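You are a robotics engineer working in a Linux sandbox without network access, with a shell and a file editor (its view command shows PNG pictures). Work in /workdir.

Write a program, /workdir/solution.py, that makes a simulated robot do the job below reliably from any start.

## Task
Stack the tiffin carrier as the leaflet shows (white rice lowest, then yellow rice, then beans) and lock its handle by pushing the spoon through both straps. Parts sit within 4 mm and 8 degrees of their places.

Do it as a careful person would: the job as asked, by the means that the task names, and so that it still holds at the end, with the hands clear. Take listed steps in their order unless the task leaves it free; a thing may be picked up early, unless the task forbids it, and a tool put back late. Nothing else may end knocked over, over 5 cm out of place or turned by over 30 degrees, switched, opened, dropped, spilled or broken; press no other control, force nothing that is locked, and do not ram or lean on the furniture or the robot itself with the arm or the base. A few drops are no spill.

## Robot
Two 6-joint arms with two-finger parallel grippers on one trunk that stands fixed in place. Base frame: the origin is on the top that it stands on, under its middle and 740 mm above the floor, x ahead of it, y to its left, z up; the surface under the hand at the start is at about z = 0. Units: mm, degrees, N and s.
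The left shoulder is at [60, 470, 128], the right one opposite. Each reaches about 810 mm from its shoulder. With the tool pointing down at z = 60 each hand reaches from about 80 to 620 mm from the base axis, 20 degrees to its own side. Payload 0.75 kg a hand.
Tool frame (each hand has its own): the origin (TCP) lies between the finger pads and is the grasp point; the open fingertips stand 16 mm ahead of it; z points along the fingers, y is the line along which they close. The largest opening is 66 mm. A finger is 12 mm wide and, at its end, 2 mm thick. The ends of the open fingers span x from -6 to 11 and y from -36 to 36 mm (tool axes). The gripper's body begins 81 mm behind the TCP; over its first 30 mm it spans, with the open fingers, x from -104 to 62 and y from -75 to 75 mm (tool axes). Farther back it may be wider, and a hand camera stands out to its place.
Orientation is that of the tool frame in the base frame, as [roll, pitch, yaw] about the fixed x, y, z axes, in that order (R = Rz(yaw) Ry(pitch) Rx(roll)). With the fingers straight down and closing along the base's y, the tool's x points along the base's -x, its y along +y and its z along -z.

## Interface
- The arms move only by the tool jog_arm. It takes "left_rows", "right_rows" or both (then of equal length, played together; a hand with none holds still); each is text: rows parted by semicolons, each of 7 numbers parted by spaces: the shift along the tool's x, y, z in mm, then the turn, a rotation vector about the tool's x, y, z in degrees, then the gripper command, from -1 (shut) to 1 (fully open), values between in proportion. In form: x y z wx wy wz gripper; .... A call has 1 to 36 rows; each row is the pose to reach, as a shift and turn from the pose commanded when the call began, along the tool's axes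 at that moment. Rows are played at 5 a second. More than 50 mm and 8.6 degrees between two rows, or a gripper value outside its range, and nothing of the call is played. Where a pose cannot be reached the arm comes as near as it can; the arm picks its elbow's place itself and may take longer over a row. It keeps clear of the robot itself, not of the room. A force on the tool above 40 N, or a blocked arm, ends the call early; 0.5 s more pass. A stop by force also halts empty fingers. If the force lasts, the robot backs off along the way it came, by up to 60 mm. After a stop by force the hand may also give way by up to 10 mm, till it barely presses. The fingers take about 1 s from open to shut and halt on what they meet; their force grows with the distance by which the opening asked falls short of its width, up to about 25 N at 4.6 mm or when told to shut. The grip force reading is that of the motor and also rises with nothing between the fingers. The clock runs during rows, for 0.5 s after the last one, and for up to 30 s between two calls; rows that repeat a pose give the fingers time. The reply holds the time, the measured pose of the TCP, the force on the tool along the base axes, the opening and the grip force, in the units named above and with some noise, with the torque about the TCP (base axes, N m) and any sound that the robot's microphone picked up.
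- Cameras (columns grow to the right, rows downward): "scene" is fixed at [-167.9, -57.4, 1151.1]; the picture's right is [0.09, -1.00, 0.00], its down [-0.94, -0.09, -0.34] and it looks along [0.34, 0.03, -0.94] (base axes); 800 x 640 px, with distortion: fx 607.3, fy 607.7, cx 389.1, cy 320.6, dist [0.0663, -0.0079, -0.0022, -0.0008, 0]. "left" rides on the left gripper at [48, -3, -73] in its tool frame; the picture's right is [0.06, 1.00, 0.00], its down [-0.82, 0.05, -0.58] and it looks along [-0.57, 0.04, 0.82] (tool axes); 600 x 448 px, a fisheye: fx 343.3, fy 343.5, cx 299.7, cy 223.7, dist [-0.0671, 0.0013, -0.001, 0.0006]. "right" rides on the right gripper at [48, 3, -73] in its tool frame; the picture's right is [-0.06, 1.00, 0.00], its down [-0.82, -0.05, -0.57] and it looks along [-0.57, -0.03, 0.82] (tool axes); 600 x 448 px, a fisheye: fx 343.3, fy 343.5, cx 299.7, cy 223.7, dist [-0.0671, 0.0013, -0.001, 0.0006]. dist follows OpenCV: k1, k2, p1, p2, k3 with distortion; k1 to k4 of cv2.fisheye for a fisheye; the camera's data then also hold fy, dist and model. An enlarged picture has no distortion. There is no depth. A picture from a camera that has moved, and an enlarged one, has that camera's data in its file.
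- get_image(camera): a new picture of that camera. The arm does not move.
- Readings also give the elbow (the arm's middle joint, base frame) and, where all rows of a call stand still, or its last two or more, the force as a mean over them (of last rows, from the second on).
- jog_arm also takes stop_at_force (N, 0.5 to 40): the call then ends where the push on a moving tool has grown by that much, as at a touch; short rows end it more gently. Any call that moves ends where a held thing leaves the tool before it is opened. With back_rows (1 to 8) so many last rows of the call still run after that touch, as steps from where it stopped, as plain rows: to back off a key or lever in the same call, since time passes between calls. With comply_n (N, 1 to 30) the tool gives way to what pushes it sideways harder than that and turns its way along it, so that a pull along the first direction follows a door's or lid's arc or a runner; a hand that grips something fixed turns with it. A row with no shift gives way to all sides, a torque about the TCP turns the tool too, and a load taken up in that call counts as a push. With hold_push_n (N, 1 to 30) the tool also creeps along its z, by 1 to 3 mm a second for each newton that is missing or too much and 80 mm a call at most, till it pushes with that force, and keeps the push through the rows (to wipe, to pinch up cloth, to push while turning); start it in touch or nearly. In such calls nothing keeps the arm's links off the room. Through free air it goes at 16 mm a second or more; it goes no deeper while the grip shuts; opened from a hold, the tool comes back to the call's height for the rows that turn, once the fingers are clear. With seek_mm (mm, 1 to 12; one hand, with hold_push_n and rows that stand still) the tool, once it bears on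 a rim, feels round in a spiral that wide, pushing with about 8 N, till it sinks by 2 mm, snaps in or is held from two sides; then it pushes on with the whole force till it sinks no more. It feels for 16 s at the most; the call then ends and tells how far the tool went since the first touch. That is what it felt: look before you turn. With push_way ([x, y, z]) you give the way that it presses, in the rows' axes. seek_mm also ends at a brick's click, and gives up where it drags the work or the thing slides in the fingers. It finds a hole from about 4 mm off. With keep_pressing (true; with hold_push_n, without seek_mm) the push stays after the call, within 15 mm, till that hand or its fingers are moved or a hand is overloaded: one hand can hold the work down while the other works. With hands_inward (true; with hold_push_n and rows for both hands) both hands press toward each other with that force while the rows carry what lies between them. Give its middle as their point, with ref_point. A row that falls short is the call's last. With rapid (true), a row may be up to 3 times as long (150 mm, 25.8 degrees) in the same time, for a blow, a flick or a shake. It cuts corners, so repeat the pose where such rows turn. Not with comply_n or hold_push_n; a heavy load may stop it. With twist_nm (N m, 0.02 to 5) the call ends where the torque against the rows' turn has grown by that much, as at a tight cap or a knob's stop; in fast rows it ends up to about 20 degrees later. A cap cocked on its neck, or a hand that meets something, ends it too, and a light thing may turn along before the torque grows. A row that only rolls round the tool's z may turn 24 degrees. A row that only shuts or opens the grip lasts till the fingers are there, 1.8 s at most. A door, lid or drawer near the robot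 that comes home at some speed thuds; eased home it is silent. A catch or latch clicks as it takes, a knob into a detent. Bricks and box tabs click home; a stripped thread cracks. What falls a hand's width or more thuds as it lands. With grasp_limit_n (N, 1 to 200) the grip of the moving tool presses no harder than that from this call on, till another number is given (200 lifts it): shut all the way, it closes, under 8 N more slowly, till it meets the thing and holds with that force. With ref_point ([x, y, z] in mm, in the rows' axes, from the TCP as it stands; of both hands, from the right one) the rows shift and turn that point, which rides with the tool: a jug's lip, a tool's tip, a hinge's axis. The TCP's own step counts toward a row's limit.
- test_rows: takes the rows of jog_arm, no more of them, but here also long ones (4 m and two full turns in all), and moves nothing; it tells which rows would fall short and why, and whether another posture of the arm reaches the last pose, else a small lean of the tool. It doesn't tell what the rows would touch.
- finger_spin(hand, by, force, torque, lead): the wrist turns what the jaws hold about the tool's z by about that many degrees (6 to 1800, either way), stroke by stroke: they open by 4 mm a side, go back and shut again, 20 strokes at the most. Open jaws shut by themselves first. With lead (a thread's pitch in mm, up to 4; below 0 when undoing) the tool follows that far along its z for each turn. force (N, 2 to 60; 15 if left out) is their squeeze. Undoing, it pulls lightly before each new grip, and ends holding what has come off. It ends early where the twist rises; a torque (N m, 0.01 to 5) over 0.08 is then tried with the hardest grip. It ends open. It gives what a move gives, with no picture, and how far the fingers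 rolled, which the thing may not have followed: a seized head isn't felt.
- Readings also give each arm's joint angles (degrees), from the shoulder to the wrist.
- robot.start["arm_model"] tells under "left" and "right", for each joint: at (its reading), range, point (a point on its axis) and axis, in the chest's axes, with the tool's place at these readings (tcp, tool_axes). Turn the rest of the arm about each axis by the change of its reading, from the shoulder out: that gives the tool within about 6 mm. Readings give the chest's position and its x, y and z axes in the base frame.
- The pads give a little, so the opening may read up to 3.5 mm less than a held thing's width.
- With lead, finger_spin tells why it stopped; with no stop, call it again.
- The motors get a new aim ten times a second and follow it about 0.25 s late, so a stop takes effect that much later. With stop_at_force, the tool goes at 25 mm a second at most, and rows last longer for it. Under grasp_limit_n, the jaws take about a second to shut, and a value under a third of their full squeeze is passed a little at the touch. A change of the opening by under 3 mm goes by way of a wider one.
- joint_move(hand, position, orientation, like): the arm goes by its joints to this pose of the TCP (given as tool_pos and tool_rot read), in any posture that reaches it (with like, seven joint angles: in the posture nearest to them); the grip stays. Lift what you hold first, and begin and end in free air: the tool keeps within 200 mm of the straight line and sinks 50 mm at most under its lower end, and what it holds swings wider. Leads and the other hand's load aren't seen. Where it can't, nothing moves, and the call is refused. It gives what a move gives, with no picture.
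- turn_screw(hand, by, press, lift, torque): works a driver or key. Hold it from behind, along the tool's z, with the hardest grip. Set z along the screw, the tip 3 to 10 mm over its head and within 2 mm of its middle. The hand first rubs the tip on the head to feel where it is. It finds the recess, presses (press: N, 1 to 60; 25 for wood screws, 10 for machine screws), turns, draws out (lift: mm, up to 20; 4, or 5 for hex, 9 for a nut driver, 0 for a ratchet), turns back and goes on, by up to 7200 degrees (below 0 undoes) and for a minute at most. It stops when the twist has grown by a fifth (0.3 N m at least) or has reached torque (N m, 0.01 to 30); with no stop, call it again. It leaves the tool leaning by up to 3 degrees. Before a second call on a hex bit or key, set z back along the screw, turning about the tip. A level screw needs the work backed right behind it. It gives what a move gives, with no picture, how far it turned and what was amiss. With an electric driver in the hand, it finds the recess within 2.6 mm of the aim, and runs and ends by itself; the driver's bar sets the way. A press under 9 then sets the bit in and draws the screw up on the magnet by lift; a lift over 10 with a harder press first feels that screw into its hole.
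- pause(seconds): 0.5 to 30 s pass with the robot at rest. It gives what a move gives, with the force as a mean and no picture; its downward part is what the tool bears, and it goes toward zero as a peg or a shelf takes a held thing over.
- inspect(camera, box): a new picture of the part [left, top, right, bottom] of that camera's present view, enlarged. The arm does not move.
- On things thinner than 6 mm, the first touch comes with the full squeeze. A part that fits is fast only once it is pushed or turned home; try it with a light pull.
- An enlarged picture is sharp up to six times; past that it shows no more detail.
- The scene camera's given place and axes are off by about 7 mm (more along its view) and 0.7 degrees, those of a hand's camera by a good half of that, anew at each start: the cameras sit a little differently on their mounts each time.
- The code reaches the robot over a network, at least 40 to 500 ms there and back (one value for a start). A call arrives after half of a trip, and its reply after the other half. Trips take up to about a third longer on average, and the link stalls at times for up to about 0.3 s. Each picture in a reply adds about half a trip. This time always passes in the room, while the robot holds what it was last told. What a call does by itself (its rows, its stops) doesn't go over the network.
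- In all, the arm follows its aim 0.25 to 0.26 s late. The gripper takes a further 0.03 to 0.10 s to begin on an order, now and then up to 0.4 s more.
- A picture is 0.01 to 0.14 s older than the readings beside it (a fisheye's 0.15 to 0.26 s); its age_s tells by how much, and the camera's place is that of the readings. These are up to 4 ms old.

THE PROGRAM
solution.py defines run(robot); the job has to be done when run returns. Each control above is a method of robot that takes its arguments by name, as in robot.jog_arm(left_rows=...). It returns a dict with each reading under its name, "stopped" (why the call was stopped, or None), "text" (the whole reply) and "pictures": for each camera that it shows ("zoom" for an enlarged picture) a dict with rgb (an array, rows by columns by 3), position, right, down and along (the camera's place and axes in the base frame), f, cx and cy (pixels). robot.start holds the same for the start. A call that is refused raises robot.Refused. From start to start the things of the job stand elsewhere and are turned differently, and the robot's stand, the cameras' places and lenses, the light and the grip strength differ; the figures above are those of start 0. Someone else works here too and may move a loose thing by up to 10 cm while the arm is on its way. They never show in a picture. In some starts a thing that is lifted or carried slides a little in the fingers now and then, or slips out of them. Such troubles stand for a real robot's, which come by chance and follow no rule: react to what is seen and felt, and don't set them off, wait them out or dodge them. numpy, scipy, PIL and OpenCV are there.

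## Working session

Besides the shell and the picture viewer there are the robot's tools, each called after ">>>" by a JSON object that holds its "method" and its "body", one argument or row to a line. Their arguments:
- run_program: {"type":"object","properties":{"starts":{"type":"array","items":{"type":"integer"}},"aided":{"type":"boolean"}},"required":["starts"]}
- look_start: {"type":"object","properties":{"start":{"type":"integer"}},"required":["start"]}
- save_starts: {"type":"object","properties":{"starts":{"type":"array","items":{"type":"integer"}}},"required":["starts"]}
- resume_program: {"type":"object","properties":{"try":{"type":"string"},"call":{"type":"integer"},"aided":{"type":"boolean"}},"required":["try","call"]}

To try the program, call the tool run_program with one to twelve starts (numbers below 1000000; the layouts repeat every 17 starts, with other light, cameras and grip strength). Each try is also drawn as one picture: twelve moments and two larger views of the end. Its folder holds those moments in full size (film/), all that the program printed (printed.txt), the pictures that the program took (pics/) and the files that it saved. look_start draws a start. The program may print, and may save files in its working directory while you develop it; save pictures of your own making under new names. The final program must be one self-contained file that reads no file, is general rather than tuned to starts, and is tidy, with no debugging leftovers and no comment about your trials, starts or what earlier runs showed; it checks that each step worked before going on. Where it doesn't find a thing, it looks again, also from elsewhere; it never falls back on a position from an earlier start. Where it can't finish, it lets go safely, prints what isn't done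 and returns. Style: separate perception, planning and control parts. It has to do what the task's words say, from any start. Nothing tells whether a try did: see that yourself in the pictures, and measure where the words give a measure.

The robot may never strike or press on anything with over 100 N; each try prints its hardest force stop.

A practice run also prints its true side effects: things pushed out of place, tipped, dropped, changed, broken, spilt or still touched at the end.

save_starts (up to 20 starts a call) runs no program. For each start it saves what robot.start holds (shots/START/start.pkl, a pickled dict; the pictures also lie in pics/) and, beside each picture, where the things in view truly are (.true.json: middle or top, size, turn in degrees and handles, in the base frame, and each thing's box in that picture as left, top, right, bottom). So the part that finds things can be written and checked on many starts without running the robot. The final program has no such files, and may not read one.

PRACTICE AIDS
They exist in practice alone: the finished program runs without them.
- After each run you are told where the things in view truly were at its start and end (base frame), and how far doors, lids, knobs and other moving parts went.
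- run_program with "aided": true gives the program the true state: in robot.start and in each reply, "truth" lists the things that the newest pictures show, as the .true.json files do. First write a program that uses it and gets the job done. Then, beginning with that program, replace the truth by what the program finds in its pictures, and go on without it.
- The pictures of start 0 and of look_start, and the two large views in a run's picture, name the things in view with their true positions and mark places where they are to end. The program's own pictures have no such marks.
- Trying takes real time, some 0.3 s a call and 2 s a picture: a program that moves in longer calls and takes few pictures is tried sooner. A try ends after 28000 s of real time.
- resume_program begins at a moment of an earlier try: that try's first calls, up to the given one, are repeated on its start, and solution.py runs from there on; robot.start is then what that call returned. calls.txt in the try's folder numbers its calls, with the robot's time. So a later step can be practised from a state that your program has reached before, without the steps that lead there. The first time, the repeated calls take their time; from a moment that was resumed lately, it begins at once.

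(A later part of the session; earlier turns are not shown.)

```bash
cd /workdir && wc -l src/*.py dev/*.py && cat build.sh && cat src/00_head.py src/10_geom.py src/20_things.py
```

```text
    29 src/00_head.py
   192 src/10_geom.py
   193 src/20_things.py
    61 src/25_kin.py
   204 src/30_fit.py
   244 src/40_room.py
   173 src/50_find.py
   287 src/60_plan.py
   110 src/70_arm.py
    72 src/75_bench.py
   386 src/80_job.py
    12 dev/chk_found.py
    12 dev/err.py
    50 dev/fing.py
    17 dev/fing2.py
    13 dev/he.py
    76 dev/kin.py
    14 dev/layouts.py
    22 dev/lib.py
    23 dev/meas.py
    39 dev/meas2.py
    54 dev/models0.py
    11 dev/mont.py
    13 dev/r2.py
    19 dev/rect.py
   104 dev/suffix.py
    13 dev/t_base.py
    18 dev/t_col.py
    13 dev/t_col2.py
    12 dev/t_find.py
    14 dev/t_fric.py
    11 dev/t_kin.py
     7 dev/t_lag.py
    11 dev/t_leaf.py
    26 dev/t_leaf2.py
    26 dev/t_plan.py
    12 dev/t_route.py
    11 dev/t_why.py
     9 dev/truth.py
  2613 total
#!/bin/sh
cd /workdir; cat src/*.py > solution.py; [ "$1" = final ] || cat dev/suffix.py >> solution.py; python3 -c "import ast;ast.parse(open('solution.py').read())"; wc -l solution.py
"""Stack a tiffin carrier and lock its handle with the spoon.

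Parts of the program:
  geometry    poses, twists and the shapes of the things
  perception  pictures, edge fitting and a filter that keeps the room's state
  planning    arm kinematics, clearances, grasps and viewpoints
  control     arm motion, picking, threading and the job itself

Lengths are in mm, angles in degrees unless a name says otherwise.
"""
import contextlib
import copy
import functools
import itertools

import cv2
import numpy as np
from scipy.spatial import ConvexHull
from scipy.spatial.transform import Rotation

X, Y, Z = np.eye(3)
HANDS = ("left", "right")
FAR = 45.0


class Trouble(Exception):
    """A step did not work out."""


# ----------------------------------------------------------------------------
# Geometry
# ----------------------------------------------------------------------------

def pose(rotation=None, position=(0, 0, 0)):
    T = np.eye(4)
    if rotation is not None:
        T[:3, :3] = rotation
    T[:3, 3] = position
    return T


def shift(x, y, z):
    return pose(None, (x, y, z))


def turn(axis, degrees):
    x, y, z = axis
    K = np.array([[0, -z, y], [z, 0, -x], [-y, x, 0]])
    a = np.radians(degrees)
    return pose(np.eye(3) + np.sin(a) * K + (1 - np.cos(a)) * K @ K)


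def standing(x, y, yaw, z=0.0):
    return shift(x, y, z) @ turn(Z, yaw)


def inverse(T):
    return pose(T[:3, :3].T, -T[:3, :3].T @ T[:3, 3])


def apply(T, points):
    return np.asarray(points, float) @ T[:3, :3].T + T[:3, 3]


def from_step(step):
    """Pose of a step: a shift followed by a rotation vector in degrees."""
    return pose(Rotation.from_rotvec(step[3:], degrees=True).as_matrix(), step[:3])


def to_step(T):
    return np.r_[T[:3, 3], Rotation.from_matrix(T[:3, :3]).as_rotvec(degrees=True)]


def carry_step(T):
    """Matrix that takes a small step in frame T to the same step in T's parent."""
    R = T[:3, :3]
    A = np.zeros((6, 6))
    A[:3, :3] = A[3:, 3:] = R
    A[:3, 3:] = np.cross(T[:3, 3], R.T).T * np.radians(1)
    return A


def unit(v):
    v = np.asarray(v, float)
    return v / (np.linalg.norm(v, axis=-1, keepdims=True) + 1e-12)


def norm(v):
    return float(np.linalg.norm(v))


def heading(v):
    return float(np.degrees(np.arctan2(v[1], v[0])))


def wrap(angle, period=360.0):
    return (angle + period / 2) % period - period / 2


def tilt_of(T):
    return float(np.degrees(np.arccos(np.clip(T[2, 2], -1, 1))))


def box_corners(x, y, z):
    return np.array(list(itertools.product(x, y, z)), float)


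def ring(radius, z, count=24):
    a = np.arange(count) * 2 * np.pi / count
    return np.c_[radius * np.cos(a), radius * np.sin(a), np.full(count, float(z))]


class Shape:
    """A rigid body as visible edges and as convex solids that hide and collide."""

    def __init__(self):
        self.points = np.zeros((0, 3))
        self.tangents = np.zeros((0, 3))
        self.rods = []
        self.solids = []
        self.skin = np.zeros((0, 3))
        self.low, self.high = np.full(3, np.inf), np.full(3, -np.inf)

    def _add(self, points, tangents):
        self.points = np.r_[self.points, points]
        self.tangents = np.r_[self.tangents, np.broadcast_to(unit(tangents), points.shape)]

    def path(self, corners, closed=False, spacing=3.0):
        corners = np.asarray(corners, float)
        ends = np.roll(corners, -1, 0) if closed else corners[1:]
        for a, b in zip(corners, ends):
            length = norm(b - a)
            count = int(max(length / spacing, min(length / 1.3, 6)) + 0.5) or 1
            self._add(a + np.outer((np.arange(count) + 0.5) / count, b - a), b - a)

    def oval(self, radius, z, x=0.0, width=None, spacing=3.0):
        width = width or radius
        count = int(max(np.pi * (radius + width) / spacing, 32))
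        a = np.arange(count) * 2 * np.pi / count
        self._add(np.c_[x + radius * np.cos(a), width * np.sin(a), np.full(count, float(z))],
                  np.c_[-radius * np.sin(a), width * np.cos(a), np.zeros(count)])

    def cut(self, outline, depth):
        """Edges of a flat outline drawn out along `depth`."""
        outline = np.asarray(outline, float)
        self.path(outline, closed=True)
        self.path(outline + depth, closed=True)
        for corner in outline:
            self.path([corner, corner + depth])

    def solid(self, corners):
        hull = ConvexHull(np.asarray(corners, float))
        planes = hull.equations
        self.solids.append(planes[np.unique(planes.round(3), axis=0, return_index=True)[1]])
        skin = [self.skin]
        for face in hull.points[hull.simplices]:
            for a, b in zip(face, np.roll(face, 1, 0)):
                skin.append(np.linspace(a, b, int(norm(b - a) / 12) + 2))
        skin = np.concatenate(skin)
        self.skin = skin[np.unique((skin / 6).round(), axis=0, return_index=True)[1]]
        self.low, self.high = np.minimum(self.low, hull.min_bound), np.maximum(self.high, hull.max_bound)

    def block(self, x, y, z):
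        self.solid(box_corners(x, y, z))

    def rod(self, a, b, radius):
        """A cylinder: its outline depends on where it is seen from."""
        a, b = np.array(a, float), np.array(b, float)
        self.rods.append((a, b, radius))
        along = unit(b - a)
        side = unit(np.cross(along, X if abs(along[0]) < 0.9 else Y))
        section = ring(radius, 0, 24 if radius > 5 else 6) @ np.array([side, np.cross(along, side), along])
        self.solid(np.r_[a + section, b + section])

    def edges(self, eye):
        """Edge points and their directions, for an eye in the shape's frame."""
        points, tangents = [self.points], [self.tangents]
        for a, b, radius in self.rods:
            along = unit(b - a)
            away = eye - a - along * ((eye - a) @ along)
            cosine = radius / norm(away)
            if cosine < 0.98:
                count = int(norm(b - a) / 2.5) + 1
                spine = a + np.outer((np.arange(count) + 0.5) / count, b - a) + radius * cosine * unit(away)
                side = radius * np.sqrt(1 - cosine ** 2) * np.cross(along, unit(away))
                points += [spine + side, spine - side]
                tangents.append(np.tile(along, (2 * count, 1)))
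        return np.concatenate(points), np.concatenate(tangents)

    def hides(self, eye, points, margin):
        """Which sight lines pass through a solid grown by `margin`."""
        hidden = np.zeros(len(points), bool)
        for planes in self.solids:
            at_eye = planes[:, :3] @ eye + planes[:, 3] - margin
            rate = (points - eye) @ planes[:, :3].T
            rate[np.abs(rate) < 1e-9] = 1e-9
            crossing = -at_eye / rate
            enter = np.where(rate < 0, crossing, 0).max(1, initial=0)
            leave = np.where(rate > 0, crossing, 1).min(1, initial=1)
            hidden |= enter < leave
        return hidden

    def gap(self, points):
        """About how far the nearest of the points is from the solids, up to FAR."""
        points = points[((points > self.low - FAR) & (points < self.high + FAR)).all(1)]
        if not len(points):
            return FAR
        return min([FAR] + [(points @ p[:, :3].T + p[:, 3]).max(1).min() for p in self.solids])


def clearance(bodies, others):
    """Least distance, up to FAR, between two lists of (shape, pose)."""
    least = FAR
    for (a, A), (b, B) in itertools.product(bodies, others):
        between = inverse(A) @ B
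        apart = norm(apply(between, b.low + b.high) + between[:3, 3] - a.low - a.high) / 2
        if apart < (norm(a.high - a.low) + norm(b.high - b.low)) / 2 + least:
            least = min(least, a.gap(apply(between, b.skin)), b.gap(apply(inverse(between), a.skin)))
    return least


# ----------------------------------------------------------------------------
# Geometry: the things and the robot
# ----------------------------------------------------------------------------

STRAP_TOP = 185.0
STRAP_IN, STRAP_OUT = 55.0, 57.5
HOLE_LOW, HOLE_HIGH = 168.0, 174.0
LOOP_DROP = 16.9      # underside of a tier's loops, below its rim
PLATE_END = 66.0
ROLLER_Z = 50.3
SPOON_TIP, SPOON_BOWL = -99.5, 79.0
SPOON_HOME = 13.0     # the spoon's middle, from the carrier's axis toward its bowl
FINGERTIP = np.array([2.5, 0.0, 16.0])
EMPTY = 0.7           # jaws that shut further than this hold nothing


def frame_shape():
    s = Shape()
    s.oval(57.7, 0)
    s.oval(57.7, 3)
    s.solid(np.r_[ring(57.7, 0), ring(57.7, 3)])
    half = [(9, 3), (9, 177), (5, STRAP_TOP)]
    outline = half + [(-y, z) for y, z in half[::-1]]
    hole = [(5.6, HOLE_LOW), (5.6, HOLE_HIGH), (-5.6, HOLE_HIGH), (-5.6, HOLE_LOW)]
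    for k in (1, -1):
        x = (k * STRAP_IN, k * STRAP_OUT)
        for cut in (outline, hole):
            s.cut([(x[0], y, z) for y, z in cut], (x[1] - x[0]) * X)
        s.block(x, (-9, 9), (0, HOLE_LOW))
        s.block(x, (5.6, 9), (HOLE_LOW - 1, 177))
        s.block(x, (-9, -5.6), (HOLE_LOW - 1, 177))
        s.solid(np.r_[box_corners(x, (-9, 9), (HOLE_HIGH, 177)), box_corners(x, (-5, 5), (STRAP_TOP,))])
    return s


def tier_shape(height):
    s = Shape()
    s.oval(52, height)
    s.oval(50.3, height)
    s.oval(51.9, 4)
    s.rod((0, 0, 4), (0, 0, height), 51.9)
    s.solid(np.r_[ring(49, 0), ring(49, 4)])
    z = (height - LOOP_DROP, height - 8.1)
    for k in (1, -1):
        for x, y in ((62, 12.7), (59.7, 10.4)):
            root = np.sqrt(52 ** 2 - y ** 2)
            for level in z:
                s.path([(k * root, y, level), (k * x, y, level), (k * x, -y, level), (k * root, -y, level)])
            for side in (y, -y):
                s.path([(k * x, side, z[0]), (k * x, side, z[1])])
        s.block((k * 59.7, k * 62), (-12.7, 12.7), z)
        for m in (1, -1):
            s.block((k * 49, k * 62), (m * 10.4, m * 12.7), z)
    return s


def lid_shape():
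    s = Shape()
    for radius, z in ((53, 4.4), (53, 6.3), (11.8, 15.1), (11.8, 24)):
        s.oval(radius, z)
    s.rod((0, 0, 15.1), (0, 0, 24), 11.8)
    s.solid(np.r_[ring(53, 4.4), ring(53, 6.3), ring(12, 12)])
    return s


def handle_shape():
    s = Shape()
    s.cut([(PLATE_END, 17, 0), (PLATE_END, -17, 0), (-PLATE_END, -17, 0), (-PLATE_END, 17, 0)], 3 * Z)
    s.block((-53.5, 53.5), (-17, 17), (0, 3))
    s.rod((-30, 0, ROLLER_Z), (30, 0, ROLLER_Z), 7.7)
    for k in (1, -1):
        s.cut([(k * 53.5, 10.2, 0), (k * 59, 10.2, 0), (k * 59, -10.2, 0), (k * 53.5, -10.2, 0)], 3 * Z)
        s.block((k * 59, k * PLATE_END), (-17, 17), (0, 3))
        for m in (1, -1):
            s.block((k * 50, k * PLATE_END), (m * 10.2, m * 17), (0, 3))
            s.rod((k * 44, m * 14, 3), (k * 44, m * 14, 30.2), 1.6)
            s.rod((k * 44, m * 14, 30.2), (k * 39.6, m * 1.8, ROLLER_Z), 1.6)
    return s


def spoon_shape():
    s = Shape()
    half = [(58, 4), (SPOON_TIP + 8.5, 4), (SPOON_TIP, 1.7)]
    top = np.array([(x, y, 0) for x, y in half + [(x, -y) for x, y in half[::-1]]], float)
    s.path(top)
    s.path(top - 2 * Z)
    s.solid(np.r_[top, top - 2 * Z])
    s.oval(20.7, 0, x=SPOON_BOWL, width=14.25)
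    s.solid(np.r_[ring(1, 0, 16) * (20.5, 14, 1), ring(1, -6, 8) * (6, 4, 1)] + SPOON_BOWL * X)
    return s


def boxes(*spans):
    s = Shape()
    for span in spans:
        s.block(*span)
    return s


def leaflet_shape():
    s = Shape()
    s.solid(np.r_[box_corners((-210, 210), (-100, 100), (0,)), box_corners((-210, 210), (35, 100), (268,))])
    return s


def stand_shape():
    """The mast and the bases of both arms."""
    s = Shape()
    s.solid(np.r_[ring(54, 0, 12), ring(54, 95, 12)])
    s.block((-120, 35), (-45, 45), (95, 600))
    for y in (470, -470):
        for radius, top in ((108, 5), (70, 82), (52, 150)):
            s.solid(np.r_[ring(radius, 0, 12), ring(radius, top, 12)] + (60, y, 0))
    return s


@functools.lru_cache(maxsize=None)
def finger_shape(opening):
    s = Shape()
    for k in (1, -1):
        def at(*corners):
            return np.array([(x, k * (opening / 2 + 0.3 + y), z) for x, y, z in corners])

        s.path(at((-16.8, 4, -24), (-2.5, 0, 16), (7.6, 0, 16), (7.6, 1.5, 16), (13.9, 14.6, -14)), spacing=1.5)
        s.solid(at((-2.5, 0, 16), (7.6, 0, 16), (-2.5, 1.5, 16), (7.6, 1.5, 16),
                   (-16.8, 4, -24), (16, 4, -24), (-14, 18, -24), (16, 18, -24)))
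        s.solid(at(*box_corners((-16.8, 16), (4, 18), (-24,)), *box_corners((-25, 28), (5, 26), (-38, -52)),
                   *box_corners((-19, 19), (5, 26), (-70,))))
    return s


FRAME = frame_shape()
BLOCK = boxes(((-55, 55), (-25, 25), (0, 12)), ((-51.5, -41.5), (-25, 25), (12, 24)),
              ((43.5, 53.5), (-25, 25), (12, 24)))
LEAFLET = leaflet_shape()
PALM = boxes(((-20, 22), (-76, 76), (-98, -67)), ((-32, 32), (-45, 45), (-112, -81)),
             ((-104, -30), (-23, 23), (-137, -95)), ((30, 63), (-16, 16), (-112, -70)),
             ((-34, 32), (-32, 32), (-225, -97)))
FOREARM = boxes(((0, 300), (-36, 36), (-36, 36)))
UPPER_ARM = boxes(((-30, 30), (-50, 50), (150, 260)), ((-30, 95), (-55, 55), (260, 335)))
STAND = stand_shape()


def grasp(point, yaw, lean=0.0, roll=0.0):
    """Tool pose with the fingertips at `point`: camera toward `yaw`, fingers leaning that way."""
    return (shift(*point) @ turn(Z, yaw) @ turn(X, roll) @ turn(Y, -lean)
            @ pose(np.diag([-1.0, 1.0, -1.0])) @ shift(*-FINGERTIP))


class Part:
    """One loose part: its shape, its height in the stack and the ways to hold it.

    `grips` are (cost, tool pose in the part's frame), and hold as well after any
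    of the `turns`. `widths` bounds what the jaws meet and `opening` how wide they
    come to it. At the height `entry` the part begins to thread over the straps.
    """

    def __init__(self, name, shape, seat, entry, widths, opening, grips, turns=(0, 180), rest=np.eye(4)):
        self.name, self.shape, self.seat, self.entry, self.rest = name, shape, seat, entry, rest
        self.widths, self.opening, self.grips, self.turns = widths, opening, grips, turns


def tier_part(name, height, seat):
    grips = []
    for angle, side, lean in itertools.product(range(30, 151, 6), (90, -90), range(-40, 41, 8)):
        point = apply(turn(Z, angle), (51.1, 0, height - 12 + abs(lean) / 20))
        grips.append(((lean / 25) ** 2 + ((angle - 90) / 60) ** 2, grasp(point, angle + side, lean)))
    return Part(name, tier_shape(height), seat, STRAP_TOP + LOOP_DROP - height, (EMPTY, 5), 22, grips)


def lid_part():
    grips = [((lean / 25) ** 2, grasp((0, 0, 16), 0, lean) @ shift(0, 0, lean / 15)) for lean in range(0, 41, 8)]
    return Part("lid", lid_shape(), 140.6, STRAP_TOP - 4.4, (18.5, 26.5), 44, grips, turns=range(0, 360, 15))


def handle_part():
    grips = [((lean / 25) ** 2 + (roll / 20) ** 2, grasp((0, 0, ROLLER_Z), 0, lean, roll) @ shift(0, 0, 9))
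             for lean in range(-32, 33, 8) for roll in range(-40, 41, 8)]
    return Part("handle", handle_shape(), HOLE_LOW - 3, STRAP_TOP, (10.5, 18.5), 38, grips)


def spoon_part():
    grips = [(((lean - yaw / 11) / 35) ** 2 + (yaw == 0), grasp((x, 0, -1), yaw, lean) @ shift(0, 0, 4))
             for x in (SPOON_BOWL, 20) for yaw in (0, 180) for lean in range(-40, 41, 8)]
    return Part("spoon", spoon_shape(), HOLE_LOW + 2, None, (5, 31), 48, grips, (0,), shift(0, 0, 4.8) @ turn(Y, -1.6))


TIERS = [tier_part("white rice", 58, 3), tier_part("yellow rice", 50, 57), tier_part("beans", 42, 103)]
LID, HANDLE, SPOON = lid_part(), handle_part(), spoon_part()
PARTS = TIERS + [LID, HANDLE, SPOON]
SHAPES = {"frame": FRAME, "block": BLOCK, "leaflet": LEAFLET, **{part.name: part.shape for part in PARTS}}
```

```bash
cd /workdir && cat src/25_kin.py src/60_plan.py
```

```text
# ----------------------------------------------------------------------------
# Geometry: the arms
# ----------------------------------------------------------------------------

SHOULDERS = {"left": np.array([60.0, 470.0, 128.0]), "right": np.array([60.0, -470.0, 128.0])}
ELBOW = np.array([59.55, 0.0, 300.0])
FOREARM_LENGTH, HAND_LENGTH = 300.0, 199.7
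JOINT_AXES = (Z, Y, Y, X, Y, X)
FLANGE = shift(HAND_LENGTH, 0, 0) @ pose([[0, 0, 1], [0, 1, 0], [-1, 0, 0]])
JOINT_LOW = np.array([-165, -80, -64, -110, 12, -162])
JOINT_HIGH = np.array([165, 66, 78, 110, 120, 162])
JOINT_LEVERS = np.array([8.0, 8.0, 6.0, 4.0, 4.0, 2.2])   # about the most that one degree moves anything


def joint_frames(hand, q):
    T, frames = shift(*SHOULDERS[hand]), []
    for index, (axis, angle) in enumerate(zip(JOINT_AXES, q)):
        if index in (2, 3):
            T = T @ shift(*(ELBOW if index == 2 else FOREARM_LENGTH * X))
        T = T @ turn(axis, angle)
        frames.append(T)
    return frames


def tool_pose(hand, q):
    return joint_frames(hand, q)[-1] @ FLANGE


def joint_steps(hand, q):
    """Columns: the step of the tool, in the base frame, for one degree of each joint."""
    return np.array([carry_step(T)[:, 3:] @ axis for T, axis in zip(joint_frames(hand, q), JOINT_AXES)]).T


def joints(hand, T):
    """Joint angles for a tool pose; out of reach, the elbow comes out straight."""
    wrist = T[:3, 3] - HAND_LENGTH * T[:3, 2] - SHOULDERS[hand]
    upper, crook = norm(ELBOW), np.arctan2(ELBOW[0], ELBOW[2])
    bend = np.arccos(np.clip((wrist @ wrist - upper ** 2 - FOREARM_LENGTH ** 2) / (2 * upper * FOREARM_LENGTH), -1, 1))
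    lift = (np.arctan2(np.hypot(*wrist[:2]), wrist[2]) - crook
            - np.arctan2(FOREARM_LENGTH * np.sin(bend), upper + FOREARM_LENGTH * np.cos(bend)))
    q = [heading(wrist), np.degrees(lift), np.degrees(bend + crook) - 90]
    R = (turn(Z, q[0]) @ turn(Y, q[1] + q[2]))[:3, :3].T @ T[:3, :3] @ FLANGE[:3, :3].T
    return np.r_[q, np.degrees([np.arctan2(R[1, 0], -R[2, 0]), np.arccos(np.clip(R[0, 0], -1, 1)),
                                np.arctan2(R[0, 1], R[0, 2])])]


def joint_margin(q):
    return float(np.minimum(q - JOINT_LOW, JOINT_HIGH - q).min())


def arm_bodies(hand, q, opening):
    """The fingers, palm, forearm and upper arm as (shape, pose)."""
    frames = joint_frames(hand, q)
    tool = frames[-1] @ FLANGE
    return [(finger_shape(round(opening)), tool), (PALM, tool), (FOREARM, frames[2]), (UPPER_ARM, frames[1])]


def other(hand):
    return HANDS[1 - HANDS.index(hand)]


# ----------------------------------------------------------------------------
# Planning: grips, viewpoints and routes
# ----------------------------------------------------------------------------

APPROACH = 75.0       # from where a hand looks at a part to where it grips it
BACK_OFF = 24.0       # from a part that is let go to where the fingers are clear
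LIFT = 35.0
FREE_GAP = 28.0       # kept from everything on a route
WORK_LIMIT = 690.0    # the table's far side


def room_for(bodies, obstacles):
    """Clearance of the bodies from the obstacles, the table and the far side."""
    least = clearance(bodies, obstacles)
    for shape, T in bodies[1:]:
        skin = apply(T, shape.skin)
        least = min(least, skin[:, 2].min(), WORK_LIMIT + FREE_GAP - skin[:, 0].max())
    return least


def reach_cost(hand, tools):
    margin = min(joint_margin(joints(hand, T)) for T in tools)
    return np.inf if margin < -5 else 2 * max(1 - margin / 22, 0) ** 2 + max(-margin, 0)


def room_cost(hand, tools, opening, obstacles):
    least = FAR
    for T in tools:
        least = min(least, room_for(arm_bodies(hand, joints(hand, T), opening), obstacles))
        if least < 2:
            return np.inf
    return 4 * max(1 - (least - 6) / 18, 0) ** 2 + max(6 - least, 0)


class Site:
    """A place where a part is taken or left, in one of its allowed turns.

    `way` lists the part's poses on its way in; the last is where it stands.
    """

    def __init__(self, way, back):
        self.way, self.back = way, back
        self.pose = way[-1]

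    def tools(self, grip):
        away = shift(0, 0, -self.back)
        return [T @ grip for T in self.way[::-1]] + [self.pose @ grip @ away]


def table_sites(part, T):
    return [Site([shift(0, 0, LIFT) @ T @ turn(Z, a), T @ turn(Z, a)], APPROACH) for a in part.turns]


def carrier_way(part):
    """Poses of a part on its way into the carrier, in the frame's axes."""
    if part is SPOON:
        return [shift(x, 0, part.seat + 1) for x in np.linspace(PLATE_END - SPOON_TIP + 16, SPOON_HOME, 4)]
    return [shift(0, 0, z) for z in np.linspace(STRAP_TOP + 18, part.seat, int((STRAP_TOP - part.seat) / 30) + 2)]


def carrier_sites(part, frame):
    turns = (0, 180) if part is SPOON else part.turns
    return [Site([frame @ turn(Z, a) @ T for T in carrier_way(part)], BACK_OFF) for a in turns]


class Transfer:
    """One hand takes a part at one site with a grip and leaves it at another."""

    def __init__(self, hand, grip, source, target, cost):
        self.hand, self.grip, self.source, self.target, self.cost = hand, grip, source, target, cost


def alike(A, B):
    return norm(to_step(inverse(A) @ B)) < 20


class GripPlanner:
    """Finds the hand and grip for moving a part, shunning transfers that have failed."""

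    def __init__(self, part, obstacles, failed=()):
        self.part, self.obstacles = part, obstacles
        self.grips = {hand: [(cost + sum(1.5 for t in failed if t.hand == hand and alike(t.grip, grip)), grip)
                             for cost, grip in part.grips] for hand in HANDS}

    def _reachable(self, hand, grips, sites):
        """For each grip, the (cost, site) within the arm's reach."""
        found = [[(reach_cost(hand, site.tools(grip)), site) for site in sites] for _, grip in grips]
        return [[option for option in options if option[0] < np.inf] for options in found]

    def _best_site(self, hand, grip, options):
        best = (np.inf, None)
        for cost, site in sorted(options, key=lambda o: o[0]):
            if cost < best[0]:
                cost += room_cost(hand, site.tools(grip), self.part.opening, self.obstacles)
                best = min(best, (cost, site), key=lambda o: o[0])
        return best

    def _ranked(self, hand, grips, site_lists, count):
        """The cheapest few (cost, grip, sites) that serve one site of each list."""
        reachable = zip(grips, *(self._reachable(hand, grips, sites) for sites in site_lists))
        hopes = [(cost + sum(min(o[0] for o in options) for options in ends), cost, grip, ends)
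                 for (cost, grip), *ends in reachable if all(ends)]
        found = []
        for hope, cost, grip, ends in sorted(hopes, key=lambda h: h[0]):
            if len(found) >= count and hope >= found[count - 1][0]:
                break
            sites = []
            for options in ends[::-1]:
                if cost < np.inf:
                    extra, site = self._best_site(hand, grip, options)
                    cost, sites = cost + extra, [site] + sites
            if cost < np.inf:
                found = sorted(found + [(cost, grip, sites)], key=lambda f: f[0])
        return found[:count]

    def site(self, hand, grip, sites):
        """The site that suits a given grip best."""
        for _, _, (site,) in self._ranked(hand, [(0, grip)], [sites], 1):
            return site
        raise Trouble(f"the {hand} hand cannot put the {self.part.name} down as it holds it")

    def direct(self, sources, targets, choices=None):
        """The best single transfer, or None."""
        choices = choices or self.grips
        found = [Transfer(hand, grip, *sites, cost) for hand, grips in choices.items()
                 for cost, grip, sites in self._ranked(hand, grips, [sources, targets], 1)]
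        return min(found, key=lambda t: t.cost, default=None)

    def next_transfer(self, sources, targets):
        """The transfer to make now, and whether it ends at a target rather than on the table."""
        direct = self.direct(sources, targets)
        if direct is None or direct.cost > 4.5:
            relay = self.relay(sources, targets)
            if relay and (direct is None or relay.cost < direct.cost - 2):
                return relay, False
        if direct is None:
            raise Trouble(f"no grip takes the {self.part.name} to the carrier")
        return direct, True

    def relay(self, sources, targets):
        """The best transfer to a free spot from which a second one reaches the target."""
        first, second = ({hand: [(cost, grip) for cost, grip, _ in self._ranked(hand, self.grips[hand], [sites], 8)]
                          for hand in HANDS} for sites in (sources, targets))
        period = 360 // len(self.part.turns)
        spots = []
        for x, y, yaw in itertools.product(range(120, 521, 50), range(-400, 401, 50), range(0, period, 30)):
            T = standing(x, y, yaw) @ self.part.rest
            sites = table_sites(self.part, T)
            hope = sum(min([cost + reach_cost(hand, [site.pose @ grip]) for hand in HANDS
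                            for cost, grip in choices[hand][:3] for site in sites[::len(sites) // 8 + 1]], default=np.inf)
                       for choices in (first, second))
            if hope < np.inf and clearance([(self.part.shape, T)], self.obstacles) > 35:
                spots.append((hope + norm(T[:3, 3] - targets[0].pose[:3, 3]) / 1000, sites))
        found = []
        for _, sites in sorted(spots, key=lambda s: s[0])[:25]:
            onward = self.direct(sites, targets, second)
            there = onward and self.direct(sources, sites, first)
            if there:
                there.cost = (there.cost + onward.cost) / 2
                found.append(there)
        return min(found, key=lambda t: t.cost, default=None)


def looking(eye, target, aim):
    """Tool pose whose camera at `eye` has the target `aim` degrees off the fingers."""
    sight = np.asarray(target, float) - eye
    lean = 90 - np.degrees(np.arcsin(-sight[2] / norm(sight))) - aim
    return pose(grasp(eye, heading(sight), lean)[:3, :3], eye) @ shift(-48, 0, 73)


def viewpoints(hand, target, distances, elevations):
    """Reachable (cost, tool pose, way to the eye) round a target."""
    for distance, elevation, bearing, aim in itertools.product(distances, elevations, range(0, 360, 12), (16, 40)):
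        way = (turn(Z, bearing) @ turn(Y, -elevation))[:3, 0]
        T = looking(target + distance * way, target, aim)
        cost = reach_cost(hand, [T])
        if cost < np.inf:
            yield cost + distance / 150, T, way


def hidden_share(camera, lens, points, bodies):
    hidden = ~lens.shows(lens.project(apply(inverse(camera), points)), 15)
    for shape, T in bodies:
        back = inverse(T)
        hidden |= shape.hides(apply(back, camera[:3, 3]), apply(back, points), 3.0)
    return hidden.mean()


def best_viewpoint(hand, mount, lens, options, points, blockers, obstacles):
    """The cheapest of the (cost, tool pose) that sees the points and keeps clear of the obstacles."""
    best = (np.inf, None)
    for cost, T in sorted(options, key=lambda o: o[0]):
        if cost >= best[0]:
            break
        cost += 8 * hidden_share(T @ mount, lens, points, blockers + [(finger_shape(66), T)])
        if cost < best[0] and room_for(arm_bodies(hand, joints(hand, T), 66), obstacles) > FREE_GAP + 8:
            best = (cost, T)
    if best[1] is None:
        raise Trouble(f"the {hand} hand finds no place to look from")
    return best[1]


def levelled(T):
    """The pose with its z turned upright by the shortest way."""
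    axis = np.cross(T[:3, 2], Z)
    return pose(turn(unit(axis), tilt_of(T))[:3, :3] @ T[:3, :3], T[:3, 3])


class RoutePlanner:
    """Finds a free way for one arm. What it holds, as (shape, pose in the tool), stays level."""

    def __init__(self, hand, opening, obstacles, held=None):
        self.hand, self.opening, self.obstacles, self.held = hand, opening, obstacles, held

    def between(self, a, b, share):
        """Joint angles so far along the leg from a to b."""
        q = a + (b - a) * share
        if self.held is None:
            return q
        load = self.held[1]

        def tilt(q):
            T = tool_pose(self.hand, q) @ load
            return to_step(inverse(levelled(T)) @ T)

        T = levelled(tool_pose(self.hand, q) @ load) @ from_step(tilt(a) * (1 - share) + tilt(b) * share)
        return joints(self.hand, T @ inverse(load))

    def _room(self, q):
        bodies = arm_bodies(self.hand, q, self.opening)
        if self.held:
            bodies.append((self.held[0], bodies[0][1] @ self.held[1]))
        return room_for(bodies, self.obstacles)

    def _free(self, a, b, ends, gap):
        """Whether a leg keeps the gap, or less of it only near the route's ends."""
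        count = int(np.abs((b - a) * JOINT_LEVERS).max() / 22) + 2
        samples = np.array([self.between(a, b, t) for t in np.linspace(0, 1, count + 1)])
        if min(map(joint_margin, samples)) < min(joint_margin(a), joint_margin(b), 0) - 4:
            return False
        if np.abs(np.diff(samples, axis=0)).max() > 30:
            return False
        for q in samples[np.argsort(np.abs(np.arange(count + 1) - count / 2))]:
            place = tool_pose(self.hand, q)[:3, 3]
            if self._room(q) < min([gap] + [room - 3 + norm(place - end) / 6 for end, room in ends]):
                return False
        return True

    def _exits(self, q):
        """Ways out of a pose: up as far as the arm gets, then in toward the shoulder and aside."""
        T = tool_pose(self.hand, q)
        wrist = (T[:3, 3] - HAND_LENGTH * T[:3, 2] - SHOULDERS[self.hand]) * [1, 1, 0]
        exits = {}
        for height, radius, swing in itertools.product((0, 150, 220, 290, 350), (700, 430, 330, 240), (0, -15, 15)):
            rise = max(height - T[2, 3], 0)
            lifts = [joints(self.hand, shift(0, 0, up) @ T) for up in np.arange(rise, 15, -20)]
            last = joints(self.hand, shift(*(rise * Z - max(norm(wrist) - radius, 0) * unit(wrist))) @ T)
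            last[0] += swing
            stops = [q] + [lift for lift in lifts if joint_margin(lift) > 0][:1]
            if norm(last - stops[-1]) > 1:
                stops.append(last)
            if len(stops) == 1 or joint_margin(last) > 0:
                exits[np.round(stops).tobytes()] = stops
        return list(exits.values())

    def route(self, start, goal):
        """Joint angles of the stops on a short free way from start to goal."""
        ends = [(tool_pose(self.hand, q)[:3, 3], self._room(q)) for q in (start, goal)]
        ways = [(out, back[::-1]) for out, back in itertools.product(self._exits(start), self._exits(goal))]
        ways.sort(key=lambda w: (np.linalg.norm(np.diff(w[0] + w[1], axis=0) * JOINT_LEVERS, axis=1) + 40).sum())
        for gap in (FREE_GAP, FREE_GAP / 2):
            known = {}
            for out, back in ways:
                legs = [*zip(out, out[1:]), *zip(back, back[1:]), (out[-1], back[0])]
                keys = [np.round(leg).tobytes() for leg in legs]
                if len(known) > 400 or not all(known.get(key, True) for key in keys):
                    continue
                for key, leg in zip(keys, legs):
                    if key not in known:
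                        known[key] = self._free(*leg, ends, gap)
                    if not known[key]:
                        break
                else:
                    return out + back
        raise Trouble(f"the {self.hand} arm finds no free way")
```

```bash
cd /workdir && cat src/70_arm.py src/75_bench.py
```

```text
# ----------------------------------------------------------------------------
# Control: moving an arm
# ----------------------------------------------------------------------------

class Arm:
    """Moves one arm to true poses, allowing for its sag, friction and reading errors."""

    SLACK = np.array([0.23, 0.5, 0.28, 0.14, 0.12, 0.22])    # how far a joint trails its command
    JITTER = np.array([0.1, 0.2, 0.15, 0.1, 0.1, 0.15])      # how unsure a small move of a joint is

    def __init__(self, robot, room, hand):
        self.robot, self.room, self.hand = robot, room, hand
        self.jaws = 1.0
        self.sag, self.bare_sag, self.slack = np.zeros(6), np.zeros(6), np.zeros(6)
        self.hangs_free = False
        self._resume(robot.start)

    def _resume(self, reply):
        """Make the commanded pose known again by commanding the present one."""
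        hand = self.hand
        self.command = read_pose(reply, hand)
        self.room.read_reply(self.robot.joint_move(
            hand=hand, position=reply[hand + "_tool_pos"], orientation=reply[hand + "_tool_rot"],
            like=reply[hand + "_joint angles"]))

    @property
    def load(self):
        return next((name for name, hand in self.room.holder.items() if hand == self.hand), None)

    def _play(self, commands, **options):
        steps = (to_step(inverse(self.command) @ T) for T in commands)
        rows = ";".join(" ".join(f"{v:.3f}" for v in (*step, self.jaws)) for step in steps)
        reply = self.robot.jog_arm(**{self.hand + "_rows": rows}, **options)
        self.command = commands[-1]
        self.room.read_reply(reply)
        if reply["stopped"]:
            self.hangs_free = False
            self._resume(reply)
            raise Trouble(f"the {self.hand} arm was stopped: {reply['stopped']}")

    def follow(self, path, touching=False, **options):
        """Go through true joint angles, one set a row."""
        room, hand = self.room, self.hand
        if self.hangs_free:
            self.sag = joints(hand, self.command) - room.q[hand] - self.slack
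            if not self.load:
                self.bare_sag = self.sag
        last, commands = room.joints(hand), []
        error = last - room.q[hand]
        for q in path:
            self.slack = np.clip(self.slack + 10 * (q - last), -self.SLACK, self.SLACK)
            commands.append(tool_pose(hand, q - error + self.sag + self.slack))
            last = q
        self.hangs_free = not touching
        self._play(commands + commands[-1:], **options)

    def unload(self):
        """From now on, do not make up for the weight of what is held."""
        self.sag, self.hangs_free = self.bare_sag, False

    def slide(self, goal, pace=8.0, touching=False, **options):
        """Go straight to a tool pose, by `pace` mm a row."""
        start = self.room.tool(self.hand)
        step = to_step(inverse(start) @ goal)
        count = min(int(max(norm(step[:3]), 4 * norm(step[3:])) / pace) + 1, 34)
        path = [joints(self.hand, start @ from_step(step * t)) for t in np.arange(1, count + 1) / count]
        if min(map(joint_margin, path)) < -9:
            raise Trouble(f"the {self.hand} arm does not reach")
        self.follow(path, touching, **options)

    def nudge(self, point, step, tolerance):
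        """Shift a frame that rides with the tool by a small step, with the joints that do it most surely."""
        q = self.room.joints(self.hand)
        rates = carry_step(inverse(point)) @ joint_steps(self.hand, q) / tolerance[:, None]
        wanted, unsure = step / tolerance, np.square(rates * self.JITTER).sum(0)
        options = []
        for used in itertools.product((0, 1), repeat=6):
            change = np.linalg.solve((rates * used).T @ (rates * used) + 0.02 * np.eye(6), (rates * used).T @ wanted)
            options.append((norm(rates @ change - wanted) ** 2 + unsure @ used, change))
        change = min(options[1:], key=lambda option: option[0])[1]
        count = int(np.abs(change * JOINT_LEVERS).max() / 8) + 2
        self.follow([q + change * t for t in np.arange(1, count + 1) / count])

    def travel(self, goal, obstacles):
        """Go to a tool pose by a free route."""
        room, hand = self.room, self.hand
        held = (SHAPES[self.load], room.poses[self.load]) if self.load else None
        planner = RoutePlanner(hand, room.opening[hand], obstacles, held)
        pace = 26 if held else 38
        for stop in planner.route(room.joints(hand), joints(hand, goal))[1:]:
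            start = room.joints(hand)
            shares = np.linspace(0, 1, 41)
            tools = [tool_pose(hand, planner.between(start, stop, share)) for share in shares]
            steps = np.array([to_step(inverse(a) @ b) for a, b in zip(tools, tools[1:])])
            effort = np.r_[0, np.cumsum(np.maximum(np.linalg.norm(steps[:, :3], axis=1),
                                                   5.5 * np.linalg.norm(steps[:, 3:], axis=1)))]
            pieces = int(effort[-1] / (17 * pace)) + 1
            count = int(1.57 * effort[-1] / pieces / pace) + 2
            eased = (1 - np.cos(np.pi * np.arange(1, count + 1) / count)) / 2
            for piece in range(pieces):
                along = np.interp((piece + eased) / pieces * effort[-1], effort, shares)
                self.follow([planner.between(start, stop, share) for share in along])

    def set_jaws(self, opening):
        """Open to a width, or shut for a width of 0, and return the width reached."""
        self.jaws, self.hangs_free = opening / 33 - 1, False
        self._play([self.command] * 4)
        return self.room.opening[self.hand]


# ----------------------------------------------------------------------------
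# Control: getting about and looking round
# ----------------------------------------------------------------------------

SURVEY_ROUNDS = [(230, 290, -15, (0, 25, 50, 75, 100)), (300, 300, 0, (-15, 12, 37, 62, 87)),
                 (170, 280, -25, (110, 85, 60, 35, 10, -15))]


def hovering(hand, bearing, radius=230.0, height=290.0, lean=0.0):
    """Tool pose at a bearing from the shoulder, counted toward the other arm."""
    yaw = bearing if hand == "right" else -bearing
    return grasp(SHOULDERS[hand] * [1, 1, 0] + apply(turn(Z, yaw), (radius, 0, height)), yaw, lean)


class Bench:
    """The two arms and their eyes."""

    def __init__(self, robot):
        self.room = Room(robot.start)
        self.eyes = Eyes(robot, self.room)
        self.finder = Finder(self.room, self.eyes)
        self.arms = {hand: Arm(robot, self.room, hand) for hand in HANDS}

    def free_hands(self):
        return [hand for hand in HANDS if not self.arms[hand].load]

    def go(self, hand, T, opening=66):
        arm = self.arms[hand]
        if not arm.load:
            arm.jaws = opening / 33 - 1
        arm.travel(T, self.room.things(but=[arm.load]) + self.room.arm(other(hand)))

    def park(self, hand):
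        home = hovering(hand, 0)
        if hand in self.free_hands() and norm(self.room.tool(hand)[:3, 3] - home[:3, 3]) > 40:
            self.go(hand, home)

    def look_from(self, hand, options, points, blockers=(), obstacles=()):
        """Bring a hand to the best of some (cost, tool pose) for seeing the points."""
        room = self.room
        obstacles = [*obstacles, *room.things(), *room.arm(other(hand))]
        blockers = [*blockers, *room.arm(other(hand))]
        self.go(hand, best_viewpoint(hand, room.mount[hand], self.eyes.lens[hand], options, points, blockers, obstacles))

    def survey(self, wanted):
        """Look over the whole table, from one round of places after another, till all are found."""
        for radius, height, lean, bearings in SURVEY_ROUNDS:
            for hand in self.free_hands():
                for bearing in bearings:
                    if not wanted:
                        return
                    with contextlib.suppress(Trouble):
                        self.park(other(hand))
                        self.go(hand, hovering(hand, bearing, radius, height, lean))
                        self.finder.scan(hand, wanted)
        if wanted:
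            raise Trouble("not found: " + ", ".join(sorted(wanted)))

    def search(self, name):
        """Find a thing afresh: first round where it was, then everywhere."""
        wanted, place = {name}, self.room.pose(name)[:3, 3] * [1, 1, 0]
        for hand in sorted(self.free_hands(), key=lambda hand: norm(self.room.tool(hand)[:3, 3] - place)):
            if wanted:
                with contextlib.suppress(Trouble):
                    self.park(other(hand))
                    options = [(cost - 3 * way[2], T) for cost, T, way in viewpoints(hand, place, (400, 470), (45, 60, 75, 85))
                               if T[2, 3] > STRAP_TOP + 70]
                    self.look_from(hand, options, place + np.r_[ring(150, 0), ring(70, 50)])
                    self.finder.scan(hand, wanted)
        self.survey(wanted)
```

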